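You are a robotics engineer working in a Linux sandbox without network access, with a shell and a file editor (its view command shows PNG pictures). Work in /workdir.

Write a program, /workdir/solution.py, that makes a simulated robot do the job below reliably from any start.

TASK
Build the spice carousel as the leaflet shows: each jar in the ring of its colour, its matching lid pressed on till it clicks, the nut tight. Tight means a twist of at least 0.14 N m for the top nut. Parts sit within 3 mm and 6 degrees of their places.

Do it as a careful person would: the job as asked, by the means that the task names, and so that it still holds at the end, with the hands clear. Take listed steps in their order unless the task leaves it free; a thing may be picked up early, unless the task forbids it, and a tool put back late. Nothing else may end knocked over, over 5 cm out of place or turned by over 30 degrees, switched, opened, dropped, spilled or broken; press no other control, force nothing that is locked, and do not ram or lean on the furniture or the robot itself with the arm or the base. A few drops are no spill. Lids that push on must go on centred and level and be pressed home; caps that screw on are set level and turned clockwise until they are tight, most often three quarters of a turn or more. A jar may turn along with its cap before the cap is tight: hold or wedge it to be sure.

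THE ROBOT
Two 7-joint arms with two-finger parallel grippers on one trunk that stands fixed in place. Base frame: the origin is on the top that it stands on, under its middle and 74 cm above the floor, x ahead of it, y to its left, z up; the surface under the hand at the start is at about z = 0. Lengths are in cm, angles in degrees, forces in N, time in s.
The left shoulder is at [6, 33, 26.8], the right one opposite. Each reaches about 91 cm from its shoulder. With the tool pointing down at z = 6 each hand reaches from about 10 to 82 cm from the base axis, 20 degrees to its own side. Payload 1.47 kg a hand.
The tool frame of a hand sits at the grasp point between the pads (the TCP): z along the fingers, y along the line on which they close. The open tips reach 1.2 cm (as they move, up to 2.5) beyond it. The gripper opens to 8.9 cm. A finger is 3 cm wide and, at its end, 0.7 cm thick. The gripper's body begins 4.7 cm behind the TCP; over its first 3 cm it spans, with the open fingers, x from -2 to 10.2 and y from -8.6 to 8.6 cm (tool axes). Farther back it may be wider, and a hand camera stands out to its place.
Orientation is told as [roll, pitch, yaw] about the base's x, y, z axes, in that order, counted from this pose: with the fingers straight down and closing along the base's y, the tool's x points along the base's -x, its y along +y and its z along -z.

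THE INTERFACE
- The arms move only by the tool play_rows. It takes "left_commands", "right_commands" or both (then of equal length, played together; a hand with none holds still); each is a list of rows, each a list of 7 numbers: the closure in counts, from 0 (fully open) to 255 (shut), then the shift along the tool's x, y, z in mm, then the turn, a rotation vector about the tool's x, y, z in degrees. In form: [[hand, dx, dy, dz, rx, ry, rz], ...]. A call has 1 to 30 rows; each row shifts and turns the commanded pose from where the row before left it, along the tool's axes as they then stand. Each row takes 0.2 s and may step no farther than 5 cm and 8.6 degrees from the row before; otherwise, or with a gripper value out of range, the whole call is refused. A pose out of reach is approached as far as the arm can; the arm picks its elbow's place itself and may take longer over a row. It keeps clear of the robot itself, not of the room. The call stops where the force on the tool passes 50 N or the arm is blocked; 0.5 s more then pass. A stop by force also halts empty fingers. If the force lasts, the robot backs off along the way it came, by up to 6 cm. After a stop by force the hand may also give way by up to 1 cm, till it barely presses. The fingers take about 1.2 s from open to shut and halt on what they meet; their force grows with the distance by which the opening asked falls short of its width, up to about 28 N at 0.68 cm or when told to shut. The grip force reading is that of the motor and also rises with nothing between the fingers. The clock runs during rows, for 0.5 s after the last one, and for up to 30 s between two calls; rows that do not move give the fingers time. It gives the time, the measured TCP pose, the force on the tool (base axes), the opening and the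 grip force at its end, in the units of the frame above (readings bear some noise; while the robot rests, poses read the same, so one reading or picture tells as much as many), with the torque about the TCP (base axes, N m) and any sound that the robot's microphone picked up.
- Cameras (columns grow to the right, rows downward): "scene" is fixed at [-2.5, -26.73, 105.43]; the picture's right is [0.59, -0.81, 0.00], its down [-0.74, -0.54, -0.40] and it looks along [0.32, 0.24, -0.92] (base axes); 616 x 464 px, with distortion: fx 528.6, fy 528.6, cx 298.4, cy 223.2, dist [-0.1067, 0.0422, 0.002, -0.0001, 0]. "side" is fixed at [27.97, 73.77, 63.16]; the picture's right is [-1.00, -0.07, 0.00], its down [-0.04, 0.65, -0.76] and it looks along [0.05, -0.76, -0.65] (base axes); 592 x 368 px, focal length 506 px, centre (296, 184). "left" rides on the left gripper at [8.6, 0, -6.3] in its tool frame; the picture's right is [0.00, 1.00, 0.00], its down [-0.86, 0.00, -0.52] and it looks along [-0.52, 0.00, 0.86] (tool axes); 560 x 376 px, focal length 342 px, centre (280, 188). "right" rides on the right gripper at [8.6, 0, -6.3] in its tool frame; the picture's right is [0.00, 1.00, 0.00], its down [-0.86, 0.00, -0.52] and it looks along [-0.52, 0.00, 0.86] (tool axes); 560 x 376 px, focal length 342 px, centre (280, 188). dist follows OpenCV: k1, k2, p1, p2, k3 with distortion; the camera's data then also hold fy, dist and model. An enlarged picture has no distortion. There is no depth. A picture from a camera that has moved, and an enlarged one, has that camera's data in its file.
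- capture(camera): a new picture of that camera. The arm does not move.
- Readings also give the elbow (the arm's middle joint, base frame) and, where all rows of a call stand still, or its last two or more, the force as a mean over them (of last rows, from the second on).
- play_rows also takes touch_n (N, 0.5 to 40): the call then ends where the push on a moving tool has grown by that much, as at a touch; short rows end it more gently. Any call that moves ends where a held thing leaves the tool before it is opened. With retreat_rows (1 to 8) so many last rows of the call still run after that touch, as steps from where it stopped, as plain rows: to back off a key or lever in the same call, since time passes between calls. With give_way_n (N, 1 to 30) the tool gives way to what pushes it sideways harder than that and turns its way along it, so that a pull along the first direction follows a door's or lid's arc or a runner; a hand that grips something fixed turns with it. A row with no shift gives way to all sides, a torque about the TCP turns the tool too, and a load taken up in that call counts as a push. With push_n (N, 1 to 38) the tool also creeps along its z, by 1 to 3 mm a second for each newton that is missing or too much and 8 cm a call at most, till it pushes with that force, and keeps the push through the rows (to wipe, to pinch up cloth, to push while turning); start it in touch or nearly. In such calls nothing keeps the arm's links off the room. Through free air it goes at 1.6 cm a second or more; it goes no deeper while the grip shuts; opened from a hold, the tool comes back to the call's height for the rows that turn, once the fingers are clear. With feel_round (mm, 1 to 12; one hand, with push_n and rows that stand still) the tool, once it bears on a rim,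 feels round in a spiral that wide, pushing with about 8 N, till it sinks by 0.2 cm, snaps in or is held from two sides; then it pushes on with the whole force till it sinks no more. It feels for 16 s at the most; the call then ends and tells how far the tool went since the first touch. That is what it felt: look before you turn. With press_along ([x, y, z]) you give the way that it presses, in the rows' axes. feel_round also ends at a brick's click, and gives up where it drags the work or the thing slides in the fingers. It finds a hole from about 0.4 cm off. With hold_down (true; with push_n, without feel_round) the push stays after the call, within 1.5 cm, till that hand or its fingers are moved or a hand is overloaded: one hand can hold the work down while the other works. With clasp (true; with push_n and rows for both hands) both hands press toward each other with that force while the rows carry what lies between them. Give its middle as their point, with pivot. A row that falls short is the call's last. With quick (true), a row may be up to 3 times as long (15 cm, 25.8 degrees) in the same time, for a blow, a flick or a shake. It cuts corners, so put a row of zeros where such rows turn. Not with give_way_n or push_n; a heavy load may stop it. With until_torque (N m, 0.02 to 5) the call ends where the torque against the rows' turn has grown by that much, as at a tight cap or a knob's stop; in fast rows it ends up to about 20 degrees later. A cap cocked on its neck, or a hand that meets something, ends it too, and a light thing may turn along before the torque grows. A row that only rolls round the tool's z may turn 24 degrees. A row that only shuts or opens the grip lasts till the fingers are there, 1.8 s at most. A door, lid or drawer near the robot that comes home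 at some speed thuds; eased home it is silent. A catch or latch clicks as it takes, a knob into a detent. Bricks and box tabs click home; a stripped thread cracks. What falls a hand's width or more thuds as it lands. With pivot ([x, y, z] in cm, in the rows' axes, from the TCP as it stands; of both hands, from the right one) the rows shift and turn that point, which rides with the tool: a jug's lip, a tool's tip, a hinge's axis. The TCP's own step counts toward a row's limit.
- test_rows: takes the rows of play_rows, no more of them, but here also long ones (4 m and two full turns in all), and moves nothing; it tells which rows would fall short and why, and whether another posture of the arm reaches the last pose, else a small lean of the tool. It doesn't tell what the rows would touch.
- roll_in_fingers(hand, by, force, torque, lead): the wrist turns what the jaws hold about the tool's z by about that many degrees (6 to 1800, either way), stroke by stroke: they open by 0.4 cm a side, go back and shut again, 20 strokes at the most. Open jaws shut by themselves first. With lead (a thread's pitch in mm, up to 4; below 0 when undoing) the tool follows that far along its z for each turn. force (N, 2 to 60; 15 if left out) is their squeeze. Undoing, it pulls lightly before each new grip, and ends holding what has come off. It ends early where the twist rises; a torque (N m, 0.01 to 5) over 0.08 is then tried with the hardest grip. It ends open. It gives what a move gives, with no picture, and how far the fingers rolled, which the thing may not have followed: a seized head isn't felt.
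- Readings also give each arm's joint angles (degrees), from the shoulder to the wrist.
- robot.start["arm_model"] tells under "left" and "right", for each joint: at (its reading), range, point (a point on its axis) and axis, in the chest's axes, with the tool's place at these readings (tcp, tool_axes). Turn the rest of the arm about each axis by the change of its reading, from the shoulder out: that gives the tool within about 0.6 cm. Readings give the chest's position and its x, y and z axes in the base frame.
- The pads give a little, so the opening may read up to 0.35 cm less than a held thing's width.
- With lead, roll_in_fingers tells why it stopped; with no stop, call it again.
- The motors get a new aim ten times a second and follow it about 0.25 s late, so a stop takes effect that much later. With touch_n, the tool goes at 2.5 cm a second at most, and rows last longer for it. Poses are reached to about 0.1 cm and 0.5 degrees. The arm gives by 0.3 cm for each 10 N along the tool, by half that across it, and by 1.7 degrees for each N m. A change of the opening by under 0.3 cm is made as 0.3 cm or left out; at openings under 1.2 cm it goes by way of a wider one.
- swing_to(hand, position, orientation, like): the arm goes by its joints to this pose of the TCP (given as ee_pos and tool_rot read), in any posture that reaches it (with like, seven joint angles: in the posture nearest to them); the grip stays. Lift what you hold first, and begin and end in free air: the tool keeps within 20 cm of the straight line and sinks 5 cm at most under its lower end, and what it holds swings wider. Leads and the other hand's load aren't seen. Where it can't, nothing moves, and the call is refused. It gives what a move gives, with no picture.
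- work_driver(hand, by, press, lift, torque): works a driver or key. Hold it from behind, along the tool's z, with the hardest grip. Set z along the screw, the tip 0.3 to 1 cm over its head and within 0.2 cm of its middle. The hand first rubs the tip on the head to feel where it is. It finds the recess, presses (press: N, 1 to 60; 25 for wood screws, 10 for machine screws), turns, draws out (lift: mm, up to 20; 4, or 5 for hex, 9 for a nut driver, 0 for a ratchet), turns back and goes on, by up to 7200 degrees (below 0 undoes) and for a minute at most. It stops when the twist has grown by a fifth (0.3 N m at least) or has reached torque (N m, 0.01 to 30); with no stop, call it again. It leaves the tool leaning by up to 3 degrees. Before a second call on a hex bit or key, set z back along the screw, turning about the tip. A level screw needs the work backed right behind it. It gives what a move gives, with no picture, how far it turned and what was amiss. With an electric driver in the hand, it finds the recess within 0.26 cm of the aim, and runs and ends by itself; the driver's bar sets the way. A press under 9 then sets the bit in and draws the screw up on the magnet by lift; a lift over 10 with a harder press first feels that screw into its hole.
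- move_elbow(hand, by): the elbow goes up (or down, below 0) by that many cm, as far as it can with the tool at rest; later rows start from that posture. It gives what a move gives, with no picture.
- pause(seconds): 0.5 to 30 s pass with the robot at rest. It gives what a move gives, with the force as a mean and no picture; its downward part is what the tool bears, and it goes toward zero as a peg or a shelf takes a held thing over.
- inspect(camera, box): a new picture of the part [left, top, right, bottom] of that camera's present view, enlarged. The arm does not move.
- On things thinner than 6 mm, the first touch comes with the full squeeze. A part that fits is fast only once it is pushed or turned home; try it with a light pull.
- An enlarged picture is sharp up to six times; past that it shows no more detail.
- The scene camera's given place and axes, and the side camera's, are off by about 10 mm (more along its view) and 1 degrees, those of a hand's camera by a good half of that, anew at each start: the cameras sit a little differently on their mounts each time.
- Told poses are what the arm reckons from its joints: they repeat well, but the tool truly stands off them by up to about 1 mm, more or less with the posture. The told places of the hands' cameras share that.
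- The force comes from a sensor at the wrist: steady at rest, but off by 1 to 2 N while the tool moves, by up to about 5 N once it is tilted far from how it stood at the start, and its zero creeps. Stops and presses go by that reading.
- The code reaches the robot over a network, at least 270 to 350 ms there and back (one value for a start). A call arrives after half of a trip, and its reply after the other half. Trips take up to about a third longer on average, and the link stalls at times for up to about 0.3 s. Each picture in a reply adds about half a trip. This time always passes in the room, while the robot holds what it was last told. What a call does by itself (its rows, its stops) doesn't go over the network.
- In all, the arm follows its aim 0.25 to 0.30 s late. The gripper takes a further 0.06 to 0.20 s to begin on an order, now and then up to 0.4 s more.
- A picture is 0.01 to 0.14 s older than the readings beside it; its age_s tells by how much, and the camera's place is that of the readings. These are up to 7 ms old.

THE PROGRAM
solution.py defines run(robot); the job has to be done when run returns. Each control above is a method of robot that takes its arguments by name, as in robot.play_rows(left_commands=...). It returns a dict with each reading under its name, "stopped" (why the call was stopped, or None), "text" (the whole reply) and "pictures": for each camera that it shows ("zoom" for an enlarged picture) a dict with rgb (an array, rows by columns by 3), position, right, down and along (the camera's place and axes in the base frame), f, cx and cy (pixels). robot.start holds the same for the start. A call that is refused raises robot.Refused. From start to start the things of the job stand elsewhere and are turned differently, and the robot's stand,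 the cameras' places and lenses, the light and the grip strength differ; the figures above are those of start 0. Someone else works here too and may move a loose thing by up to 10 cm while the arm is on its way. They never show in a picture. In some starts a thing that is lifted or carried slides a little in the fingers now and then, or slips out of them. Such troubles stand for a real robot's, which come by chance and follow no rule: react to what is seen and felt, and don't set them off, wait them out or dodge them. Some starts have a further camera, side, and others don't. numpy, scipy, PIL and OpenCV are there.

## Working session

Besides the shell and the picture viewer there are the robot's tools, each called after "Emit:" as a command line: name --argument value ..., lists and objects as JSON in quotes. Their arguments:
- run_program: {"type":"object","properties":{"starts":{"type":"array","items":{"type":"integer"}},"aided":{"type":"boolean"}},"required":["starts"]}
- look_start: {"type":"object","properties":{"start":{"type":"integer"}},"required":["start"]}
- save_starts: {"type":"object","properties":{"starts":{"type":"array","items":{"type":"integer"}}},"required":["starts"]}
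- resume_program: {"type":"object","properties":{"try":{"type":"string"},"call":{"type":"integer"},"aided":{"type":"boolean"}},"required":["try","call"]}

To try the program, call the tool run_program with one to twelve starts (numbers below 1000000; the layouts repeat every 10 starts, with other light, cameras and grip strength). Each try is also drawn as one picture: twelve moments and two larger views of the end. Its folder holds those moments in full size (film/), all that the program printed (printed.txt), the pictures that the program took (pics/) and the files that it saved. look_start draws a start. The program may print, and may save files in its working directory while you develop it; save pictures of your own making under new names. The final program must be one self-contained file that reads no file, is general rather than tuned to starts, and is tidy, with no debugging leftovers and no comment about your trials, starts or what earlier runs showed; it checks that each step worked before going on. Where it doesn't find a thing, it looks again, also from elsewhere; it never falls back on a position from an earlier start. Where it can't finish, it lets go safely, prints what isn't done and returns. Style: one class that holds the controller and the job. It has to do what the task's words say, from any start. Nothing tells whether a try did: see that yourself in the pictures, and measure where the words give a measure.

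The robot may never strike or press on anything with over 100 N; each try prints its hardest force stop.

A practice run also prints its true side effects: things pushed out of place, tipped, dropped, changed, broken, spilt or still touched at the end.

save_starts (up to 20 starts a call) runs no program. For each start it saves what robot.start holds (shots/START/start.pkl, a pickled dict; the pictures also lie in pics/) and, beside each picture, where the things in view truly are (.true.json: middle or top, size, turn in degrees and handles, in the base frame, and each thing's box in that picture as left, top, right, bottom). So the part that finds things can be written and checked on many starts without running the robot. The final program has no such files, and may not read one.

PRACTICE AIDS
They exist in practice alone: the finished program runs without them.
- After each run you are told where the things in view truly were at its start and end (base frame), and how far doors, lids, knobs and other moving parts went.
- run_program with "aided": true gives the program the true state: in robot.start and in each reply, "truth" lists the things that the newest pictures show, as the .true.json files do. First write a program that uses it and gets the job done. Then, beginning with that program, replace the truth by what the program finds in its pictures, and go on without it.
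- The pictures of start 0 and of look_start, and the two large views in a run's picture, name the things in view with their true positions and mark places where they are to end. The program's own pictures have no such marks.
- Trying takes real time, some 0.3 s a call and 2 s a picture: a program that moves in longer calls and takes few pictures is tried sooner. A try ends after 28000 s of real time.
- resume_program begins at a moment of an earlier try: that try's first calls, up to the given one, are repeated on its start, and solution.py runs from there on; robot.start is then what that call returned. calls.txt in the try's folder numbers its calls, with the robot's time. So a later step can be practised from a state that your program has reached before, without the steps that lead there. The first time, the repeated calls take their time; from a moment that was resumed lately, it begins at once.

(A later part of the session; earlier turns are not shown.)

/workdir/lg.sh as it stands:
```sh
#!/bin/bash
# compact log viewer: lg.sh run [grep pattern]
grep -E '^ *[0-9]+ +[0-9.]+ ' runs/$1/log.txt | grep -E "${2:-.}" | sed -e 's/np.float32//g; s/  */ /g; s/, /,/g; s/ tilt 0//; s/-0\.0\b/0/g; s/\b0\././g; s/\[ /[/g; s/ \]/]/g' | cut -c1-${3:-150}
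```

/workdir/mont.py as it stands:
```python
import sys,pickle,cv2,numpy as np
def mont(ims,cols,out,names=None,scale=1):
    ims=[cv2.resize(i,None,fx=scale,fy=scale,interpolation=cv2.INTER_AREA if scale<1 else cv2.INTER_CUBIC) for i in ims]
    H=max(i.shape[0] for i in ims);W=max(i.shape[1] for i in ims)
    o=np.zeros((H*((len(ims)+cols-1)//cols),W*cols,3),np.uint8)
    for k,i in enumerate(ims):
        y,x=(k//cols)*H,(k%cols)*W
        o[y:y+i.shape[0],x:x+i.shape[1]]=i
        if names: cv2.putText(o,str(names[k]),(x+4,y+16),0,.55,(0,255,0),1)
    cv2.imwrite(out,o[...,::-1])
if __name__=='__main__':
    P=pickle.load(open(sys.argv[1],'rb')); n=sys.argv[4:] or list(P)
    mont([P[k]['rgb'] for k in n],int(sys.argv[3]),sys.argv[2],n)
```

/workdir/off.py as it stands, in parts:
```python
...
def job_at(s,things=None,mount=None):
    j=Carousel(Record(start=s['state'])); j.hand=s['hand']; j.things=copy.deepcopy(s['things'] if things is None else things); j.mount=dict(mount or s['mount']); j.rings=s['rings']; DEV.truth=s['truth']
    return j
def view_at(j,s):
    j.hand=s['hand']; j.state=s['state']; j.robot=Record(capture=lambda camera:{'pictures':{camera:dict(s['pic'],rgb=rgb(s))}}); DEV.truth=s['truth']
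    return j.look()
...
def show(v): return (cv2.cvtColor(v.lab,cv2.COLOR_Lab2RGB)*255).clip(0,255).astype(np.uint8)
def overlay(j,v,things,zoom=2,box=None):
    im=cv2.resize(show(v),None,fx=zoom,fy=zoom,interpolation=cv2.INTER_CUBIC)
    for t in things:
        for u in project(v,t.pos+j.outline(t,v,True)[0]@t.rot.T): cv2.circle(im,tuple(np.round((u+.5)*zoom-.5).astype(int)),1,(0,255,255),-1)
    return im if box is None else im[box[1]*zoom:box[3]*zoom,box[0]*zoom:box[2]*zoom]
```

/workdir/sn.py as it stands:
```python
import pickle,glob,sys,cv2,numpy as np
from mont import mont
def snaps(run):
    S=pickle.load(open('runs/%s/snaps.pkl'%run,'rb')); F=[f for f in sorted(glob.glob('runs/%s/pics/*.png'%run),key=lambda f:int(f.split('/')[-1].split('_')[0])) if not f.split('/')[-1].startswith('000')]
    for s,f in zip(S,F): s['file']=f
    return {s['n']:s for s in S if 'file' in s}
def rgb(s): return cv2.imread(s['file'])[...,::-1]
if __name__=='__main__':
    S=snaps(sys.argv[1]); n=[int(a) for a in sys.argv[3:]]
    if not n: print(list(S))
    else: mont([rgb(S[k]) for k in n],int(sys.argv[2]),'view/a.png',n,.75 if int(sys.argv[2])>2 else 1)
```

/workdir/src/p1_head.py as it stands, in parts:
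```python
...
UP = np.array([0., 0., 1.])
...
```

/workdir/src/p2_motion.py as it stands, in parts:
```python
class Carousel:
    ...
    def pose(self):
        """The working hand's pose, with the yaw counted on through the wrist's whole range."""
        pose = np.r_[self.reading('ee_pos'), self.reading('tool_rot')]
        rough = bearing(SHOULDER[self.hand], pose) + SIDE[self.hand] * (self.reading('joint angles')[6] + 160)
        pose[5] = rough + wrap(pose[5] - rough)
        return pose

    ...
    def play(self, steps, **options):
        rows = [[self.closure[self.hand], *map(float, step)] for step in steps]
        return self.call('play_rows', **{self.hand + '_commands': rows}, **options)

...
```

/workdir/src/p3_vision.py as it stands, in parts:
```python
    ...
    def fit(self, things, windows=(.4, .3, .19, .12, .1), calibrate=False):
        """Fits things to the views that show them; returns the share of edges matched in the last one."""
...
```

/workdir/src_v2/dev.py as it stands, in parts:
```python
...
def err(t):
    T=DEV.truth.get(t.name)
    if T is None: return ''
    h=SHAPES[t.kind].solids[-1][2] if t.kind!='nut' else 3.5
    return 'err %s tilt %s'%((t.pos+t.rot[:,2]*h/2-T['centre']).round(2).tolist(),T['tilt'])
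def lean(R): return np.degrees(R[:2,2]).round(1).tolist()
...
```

```bash
cd /workdir; mv_() { awk -v a=$2 -v b=$3 '$1>=a&&$1<=b' runs/$1/moves.txt | sed -e 's/play_rows//; s/ T \[[^]]*\]//; s/, /,/g; s/  */ /g' | cut -c1-${4:-210}; }; declare -f mv_ > mv.sh; echo 37; mv_ 018_start37 88 101; echo 30; mv_ 018_start30 231 262 250; ./lg.sh 018_start30 'TROUBLE|WATCH|PICK|spot|found' | awk '$1>240 && $1<330'
```

```text
37
 88 193.3 right 3 {'push_n': 8,'feel_round': 5,'press_along': [0.5446390350150272,0.0043912487602383865,0.8386590716567884]} [39.4,-12.32,11.27] [-0.3,-33.2,148.5] F [-3.7,3.5,-0.3] op 3.18 27.7 J [-16,13,36,12
 89 195.8 right 12 {'touch_n': 4} [39.43,-12.3,8.57] [-0.2,-33.2,148.4] F [-3.8,2.0,-1.7] op 3.18 27.8 J [-15,17,35,126,18,62,40] ["stopped in row 7 (right hand): the force on the tool changed by as much as was
 90 197.8 right 7 {'touch_n': 7} [39.44,-12.31,6.79] [-0.2,-33.3,148.4] F [-4.5,2.4,-0.4] op 3.18 27.9 J [-15,20,34,127,17,59,40] ["stopped in row 6 (right hand): the force on the tool changed by as much as was
 91 199.4 right 1 {} [39.56,-12.38,6.78] [-0.2,-33.3,148.4] F [-1.4,1.5,1.3] op 4.62 0.1 J [-15,20,34,127,17,59,40] []
 92 202.1 right 5 {} [48.22,-17.88,22.46] [0.0,-33.4,148.2] F [-0.9,1.2,1.4] op 4.62 0.1 J [-18,18,31,99,14,90,42] []
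 95 204.6 right 1 {} [48.21,-17.87,22.45] [0.0,-33.4,148.2] F [-1.1,1.4,1.4] op 4.03 0.0 J [-18,18,31,99,14,90,42] []
 96 207.0 right 8 {} [23.12,-23.19,22.41] [0.2,-32.5,-150.3] F [-2.4,0.4,1.1] op 4.03 0.1 J [-9,-31,34,141,9,98,-15] []
 98 209.4 right 4 {} [17.16,-26.61,12.24] [0.0,-33.2,-150.4] F [-2.2,0.4,0.8] op 4.03 0.0 J [-5,-37,36,163,15,83,-17] []
 100 212.9 right 11 {'touch_n': 4} [15.24,-27.78,8.77] [0.0,-33.0,-149.9] F [-2.4,0.3,0.8] op 4.03 0.0 J [-3,-37,37,170,18,76,-17] ["right hand out of reach,approached as far as the arm can: row 11 (row 11: the
 101 214.6 right 4 {} [23.05,-23.35,22.53] [-0.1,-32.9,-149.9] F [-2.5,0.5,0.9] op 4.03 0.1 J [-9,-30,34,141,9,98,-15] []
30
 232 607.9 left 1 {} [39.47,-19.65,22.48] [-0.2,1.8,127.7] F [-0.7,-0.4,0.0] op 5.37 0.2 J [68,30,-15,78,7,71,1] []
 233 610.7 left 10 {} [13.33,13.54,22.56] [0.0,-32.8,110.3] F [-0.3,-1.1,-0.7] op 5.37 0.0 J [78,-23,-8,139,-2,96,2] []
 235 613.0 left 4 {} [10.85,19.75,12.29] [0.1,-33.5,110.5] F [-0.4,-1.0,-1.0] op 5.37 0.0 J [78,-27,-9,161,-3,80,4] []
 237 617.2 left 14 {'touch_n': 4} [9.71,22.99,6.9] [0.2,-32.8,110.4] F [-0.2,-1.4,-0.8] op 5.37 0.1 J [77,-27,-9,171,-4,68,3] []
 238 619.5 left 1 {} [9.7,22.98,6.91] [0.2,-32.8,110.4] F [-0.4,-1.4,-0.5] op 4.28 26.8 J [77,-27,-9,171,-4,68,3] []
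 239 620.8 left 2 {} [9.7,23.04,8.41] [0.2,-32.8,110.4] F [-0.3,-1.2,-1.7] op 4.28 27.2 J [77,-30,-8,171,-4,72,3] []
 240 622.9 left 6 {} [12.91,14.51,22.52] [0.1,-32.8,110.4] F [-0.3,-1.1,-1.4] op 4.28 27.1 J [78,-25,-7,141,-2,96,3] []
 244 629.2 left 22 {} [19.92,-13.12,16.93] [-0.1,-33.0,7.8] F [-0.5,-1.0,-0.3] op 4.28 27.4 J [90,8,-4,121,-38,60,-64] []
 246 634.6 left 19 {'touch_n': 4} [20.18,-13.05,7.51] [0.3,-27.5,7.3] F [-0.9,-0.8,-0.3] op 4.28 27.3 J [86,17,-3,124,-39,46,-61] []
 247 636.6 left 14 {'touch_n': 3} [20.18,-13.08,7.11] [0.3,-27.5,7.3] F [-1.0,-0.4,0.9] op 4.28 26.8 J [86,18,-3,124,-39,45,-60] ["stopped in row 6 (left hand): the force on the tool changed by as much as was asked; the commanded pose now lies on the
 248 638.1 left 1 {} [20.17,-13.09,7.11] [0.3,-27.6,7.3] F [-0.8,-0.7,0.4] op 5.37 0.0 J [86,18,-3,124,-39,45,-60] []
 249 639.8 left 4 {} [14.95,-13.79,17.08] [0.3,-27.5,7.3] F [-0.8,-0.7,0.4] op 5.37 0.0 J [88,8,2,119,-32,61,-64] ['left hand out of reach,approached as far as the arm can: row 3 (row 3: the arm would meet the other arm; short by 1.8 cm and 0.0 degre
 250 640.9 left 2 {} [14.96,-13.79,17.06] [0.3,-27.6,7.3] F [-0.8,-0.8,0.4] op 5.37 0.0 J [88,8,2,119,-32,61,-64] ['left hand out of reach,approached as far as the arm can: row 1 (row 1: the arm would meet the other arm; short by 3.1 cm and 0.0 degre
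 251 641.9 left 2 {} [14.96,-13.79,17.07] [0.3,-27.6,7.3] F [-0.8,-0.8,0.4] op 5.37 0.0 J [88,8,2,119,-32,61,-64] ['left hand out of reach,approached as far as the arm can: row 1 (row 1: the arm would meet the other arm; short by 3.1 cm and 0.0 degre
 252 643.0 left 2 {} [14.96,-13.79,17.06] [0.3,-27.6,7.3] F [-0.8,-0.8,0.5] op 5.37 0.1 J [88,8,2,119,-32,61,-64] ['left hand out of reach,approached as far as the arm can: row 1 (row 1: the arm would meet the other arm; short by 3.1 cm and 0.0 degre
 253 644.1 left 2 {} [14.96,-13.79,17.07] [0.3,-27.6,7.3] F [-0.8,-0.7,0.4] op 5.37 0.0 J [88,8,2,119,-32,61,-64] ['left hand out of reach,approached as far as the arm can: row 1 (row 1: the arm would meet the other arm; short by 3.1 cm and 0.0 degre
 254 649.2 left 20 {} [19.8,55.04,29.97] [0.0,0.0,59.9] F [-0.9,-0.4,-0.1] op 5.37 0.0 J [34,-84,-39,135,-46,118,-116] []
 256 651.7 right 1 {} [29.94,-54.95,30.12] [-0.1,-0.3,-120.1] F [0.1,-0.1,0.1] op 5.41 0.0 J [-7,-35,-27,132,-16,80,-87] []
 257 655.6 right 15 {} [20.41,-12.96,22.46] [0.0,-0.2,-5.9] F [0.1,-0.1,-0.1] op 5.41 0.1 J [48,-47,5,156,4,72,-124] []
 259 657.9 right 4 {} [20.22,-13.2,12.35] [-0.1,0.1,-6.0] F [0.7,0.4,-0.2] op 5.41 0.1 J [49,-40,6,169,5,51,-123] []
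 261 661.8 right 12 {'touch_n': 4} [20.19,-13.17,6.87] [0.0,0.0,-6.0] F [0.0,-0.4,-0.1] op 5.41 0.1 J [50,-28,6,173,5,35,-123] []
 262 663.8 right 1 {} [20.19,-13.18,6.88] [0.1,0.0,-6.0] F [0.0,-0.5,0.1] op 4.25 27.1 J [50,-28,6,173,5,35,-123] []
 249 639.8 TROUBLE a pose was out of reach
 250 640.9 TROUBLE2 a pose was out of reach
 251 641.9 TROUBLE2 a pose was out of reach
 252 643.0 TROUBLE2 a pose was out of reach
 253 644.1 TROUBLE2 a pose was out of reach
 255 649.2 PICK green jar right 0 -6 rise .0 cost .6 [20.49 -13.02 .]
 276 689.4 PICK blue jar left 0 19 rise .0 cost .6 [34.87 7.94 .37]
 296 725.2 PICK purple jar left 0 34 rise .0 cost .0 [49.96 11.75 .39]
 316 759.4 PICK black jar left 0 80 rise .0 cost .0 [13.43 4.91 .07]
 321 766.3 WATCH black jar [13.3,4.9,4.0] -> [8.6,11.7,4.0]
 321 766.3 TROUBLE the black jar is not where it was
 329 775.9 found black jar m .00 [8.69 11.65 .03] d lean [.0,0] yaw 15.7 err [.09,-.05,.06] 
```

```bash
cd /workdir; . ./mv.sh; ./lg.sh 018_start32 'purple lid|WATCH' | head -8; mv_ 018_start32 428 441; ./lg.sh 018_start32 'TROUBLE |PICK|found' | awk '$1>457'; mv_ 018_start32 457 560 250 | head -12; grep -h -A3 "would fall short" runs/018_start37/log.txt | head -2 | cut -c1-400
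```

```text
 30 52.1 purple lid [3.57 18.66 .06] 5 
 140 448.7 WATCH red jar [36.4,7.1,4.4] -> [42.3,6.1,4.4]
 432 969.8 PICK purple lid left -33 25 rise .0 cost 6.0 [3.57 18.66 .06]
 435 976.7 sight purple lid m .98 [3.57 18.72 .05] d [-. .06 -.01] lean [.0,0] yaw -9.7 [.96]
 437 978.9 sight purple lid m 1.00 [3.57 18.7 .05] d [. -.01 .] lean [0,0] yaw -9.7 [.96]
 522 992.0 PICK purple lid left 0 26 rise .0 cost .1 [-6.86 13.59 19.68]
 525 1024.7 sight purple lid m .38 [-7.37 13.29 32.74] d [.41 .06 -.47] lean [27.9,11.8] yaw -15.3 []
 525 1024.7 TROUBLE the purple lid is not where it was
 428 968.3 left 1 {} [44.42,-14.2,12.96] [-0.8,0.0,43.5] F [0.3,0.3,0.0] op 5.84 0.0 J [30,34,27,90,-17,59,-75] []
 429 969.8 left 3 {} [44.26,-13.77,20.43] [-0.3,0.0,44.0] F [0.6,0.0,-0.5] op 5.84 0.0 J [29,30,28,84,-14,69,-76] []
 433 972.6 left 1 {} [44.32,-13.86,20.47] [-0.3,0.0,44.0] F [0.4,0.2,-0.1] op 5.84 0.1 J [29,30,28,84,-15,70,-77] []
 434 976.7 left 16 {} [-8.46,13.0,22.62] [0.0,-33.1,25.6] F [0.5,-0.6,0.5] op 5.84 0.0 J [63,-41,62,134,13,95,-48] []
 436 978.9 left 4 {} [-2.29,15.91,12.38] [0.0,-33.2,25.3] F [0.8,-0.8,0.3] op 5.84 0.0 J [68,-44,64,156,18,77,-50] []
 438 985.9 left 24 {'touch_n': 4} [3.01,18.41,2.87] [0.1,-32.8,25.4] F [0.6,-1.0,0.3] op 5.84 0.0 J [86,-16,41,171,-8,50,-24] []
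 439 988.2 left 1 {} [3.0,18.4,2.89] [0.0,-32.8,25.4] F [0.5,-0.8,1.0] op 4.48 27.0 J [86,-16,41,171,-8,50,-25] []
 440 989.5 left 2 {} [3.06,18.35,4.39] [0.0,-32.7,25.4] F [0.7,-0.9,-0.1] op 4.48 27.4 J [89,-21,40,171,-4,54,-28] []
 441 992.0 left 8 {} [-7.43,13.33,22.52] [-0.1,-32.5,25.4] F [0.5,-0.9,0.1] op 4.48 26.4 J [93,-25,38,137,-1,92,-30] []
 522 992.0 PICK purple lid left 0 26 rise .0 cost .1 [-6.86 13.59 19.68]
 525 1024.7 TROUBLE the purple lid is not where it was
 538 1049.1 TROUBLE stopped in row 2 (left hand): the arm was blocked (arm near the robot's body); the commanded pose is now the measured one
 669 1253.1 PICK black lid left 0 59 rise .0 cost .6 [36.38 30.02 .34]
 690 1293.2 PICK white lid left 0 58 rise .0 cost .2 [28.74 30.07 .44]
 523 1022.4 left 1 {} [-7.42,13.35,22.49] [-0.1,-32.5,25.4] F [0.6,-0.6,0.3] op 5.76 0.1 J [93,-25,38,137,-1,92,-30] ['heard: thud']
 524 1024.7 left 7 {} [-6.89,13.66,35.94] [0.2,-0.3,26.6] F [0.6,0.4,0.3] op 5.76 0.0 J [97,-50,15,133,11,96,-46] []
 527 1029.9 left 17 {} [15.33,-4.35,12.84] [0.1,-32.6,24.8] F [0.5,-0.9,0.5] op 5.8 0.1 J [81,3,10,133,-33,64,-44] []
 529 1036.5 left 20 {'touch_n': 4} [16.29,-3.65,2.98] [-7.6,-34.2,27.7] F [0.6,-0.8,1.1] op 5.8 0.2 J [85,14,5,139,-50,49,-24] ["stopped in row 20 (left hand): the force on the tool changed by as much as was asked; the commanded pose now lies on the 
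 530 1037.9 left 14 {'touch_n': 3} [16.29,-3.64,2.98] [-7.6,-34.2,27.6] F [0.4,-0.3,1.4] op 5.8 0.1 J [84,14,5,139,-50,49,-24] ["stopped in row 3 (left hand): the force on the tool changed by as much as was asked; the commanded pose now lies on the r
 531 1039.0 left 1 {} [16.3,-3.66,2.98] [-7.7,-34.2,27.7] F [0.7,-0.4,1.1] op 5.8 0.0 J [84,14,5,139,-50,49,-24] []
 532 1042.6 left 6 {} [5.14,-6.34,19.36] [-7.7,-34.3,27.5] F [0.7,-0.5,0.5] op 5.76 0.0 J [29,48,98,119,-61,109,-9] ["left hand out of reach,approached as far as the arm can: row 6 (row 6: the arm would meet the robot's body; short by 3.8 cm and 0.0 
 533 1043.7 left 1 {} [5.17,-6.33,19.32] [-7.7,-34.3,27.5] F [0.7,-0.8,0.6] op 5.76 0.0 J [29,48,98,120,-61,109,-9] ["left hand out of reach,approached as far as the arm can: row 1 (row 1: the arm would meet the robot's body; short by 3.8 cm and 0.0 
 534 1044.8 left 1 {} [5.17,-6.33,19.32] [-7.7,-34.3,27.5] F [0.7,-0.7,0.4] op 5.76 0.1 J [29,48,98,120,-61,109,-9] ["left hand out of reach,approached as far as the arm can: row 1 (row 1: the arm would meet the robot's body; short by 3.9 cm and 0.0 
 535 1045.9 left 1 {} [5.17,-6.34,19.32] [-7.7,-34.3,27.5] F [0.7,-0.6,0.5] op 5.76 0.1 J [29,48,98,120,-61,109,-9] ["left hand out of reach,approached as far as the arm can: row 1 (row 1: the arm would meet the robot's body; short by 3.9 cm and 0.0 
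 536 1047.6 left 1 {} [5.48,-6.44,19.21] [-7.5,-34.1,27.1] F [8.0,-2.9,-0.5] op 8.72 0.0 J [29,48,98,120,-61,109,-10] []
 538 1049.1 left 9 {} [5.47,-6.42,19.43] [-7.3,-34.0,26.7] F [1.2,-0.6,1.3] op 8.88 0.1 J [28,47,98,120,-61,108,-10] ["stopped in row 2 (left hand): the arm was blocked (arm near the robot's body); the commanded pose is now the measured one"]
 102  214.6     test: right hand would fall short: row 3 (row 3: the arm would meet the robot's body; short by 0.9 cm and 0.0 degrees; no clear posture reaches the last pose from here; it does with the tool turned by [-3.0
 103  214.6     test: right hand would fall short: row 3 (row 3: the arm would meet the robot's body; short by 1.2 cm and 0.0 degrees; no clear posture reaches the last pose from here)
```

```bash
cd /workdir; . ./mv.sh; ./lg.sh 018_start31 'held .* jar|lower' 170 | sed -n '12,24p'; for s in 30 33; do ./lg.sh 018_start$s 'held washer|lower|feel|carousel foot' 170 | head -16; done; mv_ 018_start33 48 62 130
```

```text
 144 443.1 held red jar m 1.00 off [.01 -.17 6.47] d [.01 . -.11] lean [0,-.3] op 4.28 err [.27,.03,.2] tilt 1
 147 449.8 lower True [26.76 -14.95 3.77] [. .1 1.7]
 163 476.8 held orange jar m .98 off [.09 .04 6.76] d [.03 .04 -.27] lean [-.3,-1.0] op 4.28 err [-.1,-.15,.22]
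 165 482.1 held orange jar m 1.00 off [.16 . 6.62] d [.07 -.03 -.14] lean [0,-.6] op 4.28 err [-.03,-.27,.36] tilt 1
 168 488.6 lower True [29.09 -21.16 4.] [. -.1 1.1]
 183 510.3 held yellow jar m .98 off [.08 .1 6.46] d [-.03 .1 -.4] lean [1.3,-1.7] op 4.24 err [.19,-.23,.43]
 185 515.6 held yellow jar m .98 off [.12 .02 6.51] d [.04 -.08 .04] lean [.2,.3] op 4.24 err [.13,-.21,.41] tilt 2
 188 521.9 lower True [35.02 -23.42 4.01] [-.2 .2 1.5]
 203 544.6 held green jar m 1.00 off [-.12 .09 6.64] d [-.11 .09 -.22] lean [1.4,-.4] op 4.28 err [.15,-.09,.3]
 205 549.9 held green jar m .98 off [-. .05 6.5] d [.11 -.04 -.14] lean [.6,.5] op 4.28 err [.15,-.07,.38] tilt 1
 208 556.3 lower True [40.8 -20.93 4.05] [-.6 . 1.5]
 223 577.1 held blue jar m .98 off [.05 -.05 6.63] d [.11 -.05 -.3] lean [1.1,1.0] op 4.24 err [.08,.09,.31]
 225 582.4 held blue jar m 1.00 off [.03 -.03 6.54] d [-.02 .02 -.09] lean [.7,.2] op 4.24 err [.12,.1,.38] tilt 1
 62 121.9 held washer m .97 off [1.2 -.05 2.58] d [-.01 -.05 .02] lean [.3,.4] op 5.41 err [.05,.01,.06]
 62 121.9 carousel foot m .96 [39.75 -11.81 .] d [-.09 -.09 -.02] lean [0,.0] yaw .0 err [-.15,-.11,-.05] 
 64 124.1 held washer m 1.00 off [1.3 -.03 2.49] d [.1 .02 -.1] lean [-.4,.3] op 5.41 err [.09,.08,.06]
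 64 124.1 carousel foot m .95 [39.75 -11.82 .] d [.01 -.01 .] lean [0,.0] yaw .0 err [-.15,-.12,-.05] 
 67 130.1 lower True [39.78 -11.74 16.02] [.4 .8 -1.3]
 68 142.9 feel [39.9 -11.71 8.88]
 69 144.3 lower True [39.89 -11.7 8.65] [2.5 3. -.5]
 70 145.8 lower True [39.9 -11.71 8.11] [3.7 1.5 -1.1]
 71 148.9 lower True [39.87 -11.7 4.14] [1.3 2.2 -.4]
 72 150.4 lower True [39.82 -11.75 4.15] [2.6 1.9 -.9]
 73 151.9 lower True [39.75 -11.77 4.08] [1.6 2.3 1.]
 74 154.5 lower True [39.79 -11.77 1.84] [1.5 2.2 .9]
 81 162.9 carousel foot m .78 [39.66 -11.83 -.01] d [-.09 -.01 -.01] lean [0,0] yaw 0 err [-.04,-.03,-.06] 
 84 166.7 carousel foot m .74 [39.66 -11.81 .02] d [. .02 .03] lean [0,.0] yaw 0 err [-.04,0,-.03] 
 117 230.7 lower True [39.69 -11.79 14.39] [-.3 -.3 -.1]
 118 243.6 feel [39.66 -11.76 6.32]
 43 90.2 held washer m .89 off [.1 -.11 2.77] d [.15 -.11 -.08] lean [-.4,.1] op 5.28 err [.06,.1,.12]
 60 121.0 held washer m .94 off [1.08 -.05 2.43] d [-. -.05 -.05] lean [.7,.3] op 5.25 err [.02,.07,.05]
 60 121.0 carousel foot m 1.00 [38.93 -1.61 .] d [-.13 .21 -.03] lean [.0,.0] yaw .0 err [-.17,.19,-.05] 
 62 123.2 held washer m 1.00 off [1.03 -.11 2.55] d [-.05 -.06 .12] lean [-.5,-.2] op 5.25 err [-.14,.09,-.01] tilt 1
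 62 123.2 carousel foot m .99 [38.94 -1.61 -.] d [.01 . -.] lean [.0,.0] yaw .0 err [-.16,.19,-.05] 
 65 131.6 lower False [39. -1.64 13.87] [-.1 . .2]
 66 137.1 lower True [39. -1.58 3.22] [1.3 -.7 -.3]
 67 138.6 lower True [39.01 -1.56 2.8] [.5 -1.4 1.7]
 68 140.0 lower True [39.01 -1.56 2.79] [.5 -.4 .5]
 69 141.4 lower True [39.01 -1.56 2.79] [1. -.6 .6]
 70 142.9 lower True [39.01 -1.56 2.8] [.3 -.1 .1]
 71 144.4 lower True [38.99 -1.57 2.82] [2. -.1 -.5]
 72 146.3 lower True [39.05 -1.46 1.86] [2.8 -.4 .9]
 79 155.7 carousel foot m .76 [39.1 -1.59 -.01] d [.15 .02 -.01] lean [0,0] yaw .0 err [0,.11,-.06] 
 82 159.6 carousel foot m .82 [39.1 -1.55 .03] d [-. .05 .05] lean [0,.0] yaw -.2 err [-.01,.16,-.02] 
 100 196.3 lower True [38.99 -1.53 14.24] [-1.6 1.6 -.5]
 49 102.6 right 1 {} [15.99,0.29,22.49] [-0.4,-0.5,178.5] F [-0.1,-0.2,-0.2] op 6.4 0.1 J [113,-30,-36,140,-18,66,90] []
 51 104.3 right 2 {} [24.98,0.37,22.93] [0.3,0.0,178.3] F [-0.1,0.0,-0.2] op 6.4 0.0 J [112,-24,-46,133,-19,66,78] []
 53 107.3 right 8 {} [22.71,0.32,12.28] [-0.1,-34.1,178.6] F [-0.1,-0.2,-0.1] op 6.4 0.0 J [154,-27,-102,130,2,64,56] []
 55 113.5 right 24 {'touch_n': 4} [16.36,0.66,2.68] [-0.2,-34.0,178.6] F [0.1,0.1,-0.1] op 6.4 0.1 J [170,-35,-115,140,-4,43,61] [
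 56 115.6 right 1 {} [16.36,0.63,2.72] [-0.1,-33.9,178.5] F [0.2,0.1,-0.1] op 5.25 27.6 J [170,-35,-115,141,-4,43,61] []
 57 116.8 right 2 {} [16.33,0.58,4.2] [0.0,-33.9,178.4] F [0.0,0.2,-1.1] op 5.25 27.2 J [167,-33,-111,141,-3,45,61] []
 59 121.0 right 15 {} [39.54,-1.89,22.37] [-0.4,-33.8,168.5] F [0.1,0.2,-0.8] op 5.25 27.4 J [155,-37,-108,98,-6,87,62] []
 61 123.2 right 4 {'touch_n': 5} [39.26,-1.86,20.69] [-0.9,-33.3,168.8] F [-0.1,0.0,-0.8] op 5.25 27.0 J [154,-38,-108,101,-7,84,6
```

```bash
cd /workdir; cat > t17.py <<'EOF'
from off import *
ims=[]
for run,n in (('018_start31',185),('018_start31',225),('018_start39',None)):
    S=snaps(run)
    if n is None: n=[k for k,s in S.items() if any(t.state=='held' and t.kind=='jar' for t in s['things'].values())][3]
    s=S[n]; j=job_at(s); v=view_at(j,s); t=[t for t in j.things.values() if t.state=='held'][0]
    T=s['truth'][t.name]['centre']; t.pos=t.pos+UP*(T[2]-4.025-t.pos[2]); print(t.name,t.pos,T)
    ims+=[cv2.resize(show(v),None,fx=2,fy=2,interpolation=cv2.INTER_CUBIC)[:600,340:780],overlay(j,v,[t],2,(170,0,390,300))]
mont(ims[:2]+ims[2:3]+ims[4:6],3,'view/a.png')
EOF
python3 t17.py; for s in 21 30 31 32 33 34 35 36 38 39 29; do ./lg.sh 018_start$s ' held ' 170 | python3 -c "
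import sys,re
o=[]
for l in sys.stdin:
    d=[float(x) for x in re.search(r' d \[([^\]]*)\]',l).group(1).replace('-. ','0 ').replace(' . ',' 0 ').split() if re.search(r'\d',x)]; m=float(re.search(r' m ([\d.]+)',l).group(1))
    if d and (max(d)>.33 or min(d)<-.5) or m<.66: o.append(l.strip()[:120])
print('$s',*o,sep='\n   ')"; done
```

```text
yellow jar [ 34.83 -23.45   6.07] [34.8, -23.2, 10.1]
blue jar [ 43.07 -14.98   6.38] [43.0, -15.1, 10.4]
orange jar [ 28.61 -19.05   6.57] [28.5, -19.1, 10.6]
31
33
   205 546.6 held yellow jar m .95 off [. -.06 7.3] d [.02 -.06 .46] lean [.5,.6] op 4.24 err [-.03,-.1,.02] tilt 1
   245 613.6 held blue jar m .90 off [.06 .04 7.55] d [.09 .04 .61] lean [3.0,-.5] op 4.29 err [.33,-.1,.85]
   247 618.5 held blue jar m .92 off [.07 -. 7.94] d [.01 -.05 .39] lean [-.8,.3] op 4.29 err [.18,-.11,.47] tilt 3
   251 624.4 held blue jar m .98 off [-. .05 8.37] d [-.07 .05 .44] lean [-2.5,-.4] op 4.29 err [-.05,-.12,.07] tilt 2
34
35
36
38
39
29Traceback (most recent call last):
  File "<string>", line 5, in <module>
    d=[float(x) for x in re.search(r' d \[([^\]]*)\]',l).group(1).replace('-. ','0 ').replace(' . ',' 0 ').split() if re.search(r'\d',x)]; m=float(re.search(r' m ([\d.]+)',l).group(1))
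                         ^^^^^^^^^^^^^^^^^^^^^^^^^^^^^^^^^^^^^
AttributeError: 'NoneType' object has no attribute 'group'
Traceback (most recent call last):
  File "<string>", line 5, in <module>
    d=[float(x) for x in re.search(r' d \[([^\]]*)\]',l).group(1).replace('-. ','0 ').replace(' . ',' 0 ').split() if re.search(r'\d',x)]; m=float(re.search(r' m ([\d.]+)',l).group(1))
                         ^^^^^^^^^^^^^^^^^^^^^^^^^^^^^^^^^^^^^
AttributeError: 'NoneType' object has no attribute 'group'
Traceback (most recent call last):
  File "<string>", line 5, in <module>
    d=[float(x) for x in re.search(r' d \[([^\]]*)\]',l).group(1).replace('-. ','0 ').replace(' . ',' 0 ').split() if re.search(r'\d',x)]; m=float(re.search(r' m ([\d.]+)',l).group(1))
                         ^^^^^^^^^^^^^^^^^^^^^^^^^^^^^^^^^^^^^
AttributeError: 'NoneType' object has no attribute 'group'
```

View /workdir/view/a.png

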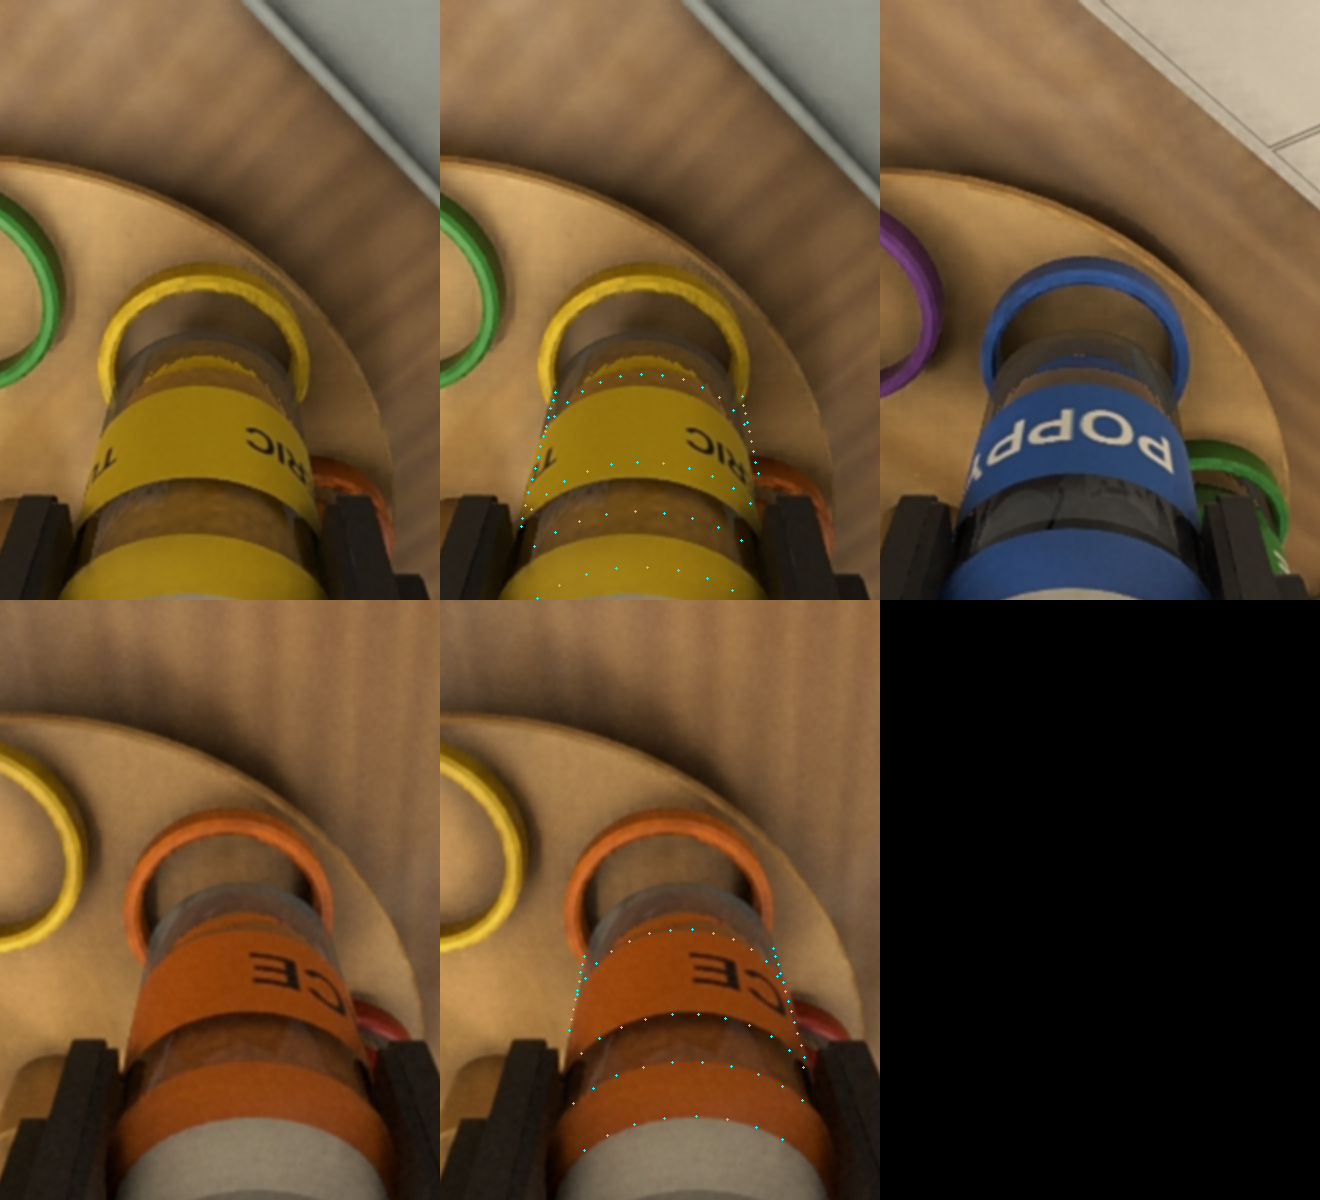

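```bash
cd /workdir; cat > t18.py <<'EOF'
from off import *
note=lambda *a:None
S=snaps('018_start33'); s=S[245]; j=job_at(s); v=view_at(j,s); t=j.held=[t for t in j.things.values() if t.state=='held'][0]; T=s['truth'][t.name]['centre']; p,r=t.pos,t.rot; t.views=[v]; ims=[]
for z in (0,-.35,-.7,-1.1,-1.5,-2):
    t.pos,t.rot=p+z*UP,r; m=j.fit([t]); print(z,'%.2f'%m,((t.pos-v.pose[:3])@t.frame).round(2),lean(t.rot),'%.3f'%t.swell,err(t))
    if z in(-.7,-1.5): ims.append(overlay(j,v,[t],2,(170,100,390,376)))
mont(ims,2,'view/a.png')
EOF
python3 t18.py
```

```text
0 0.81 [-0.01  0.05  6.93] [0.8, -0.6] -0.017 err [0.1, -0.11, 1.48] tilt 0
-0.35 0.75 [-0.01  0.05  7.16] [-0.6, -0.4] -0.011 err [0.01, -0.1, 1.25] tilt 0
-0.7 0.90 [0.06 0.04 7.55] [3.0, -0.5] -0.037 err [0.33, -0.1, 0.85] tilt 0
-1.1 0.93 [-0.14  0.04  8.39] [0.2, -0.3] -0.002 err [-0.07, -0.09, 0.02] tilt 0
-1.5 0.93 [-0.15  0.04  8.4 ] [0.2, -0.3] 0.000 err [-0.09, -0.09, 0.0] tilt 0
-2 0.73 [-0.64  0.06  8.58] [8.1, -0.2] 0.010 err [-0.01, -0.08, -0.22] tilt 0
```

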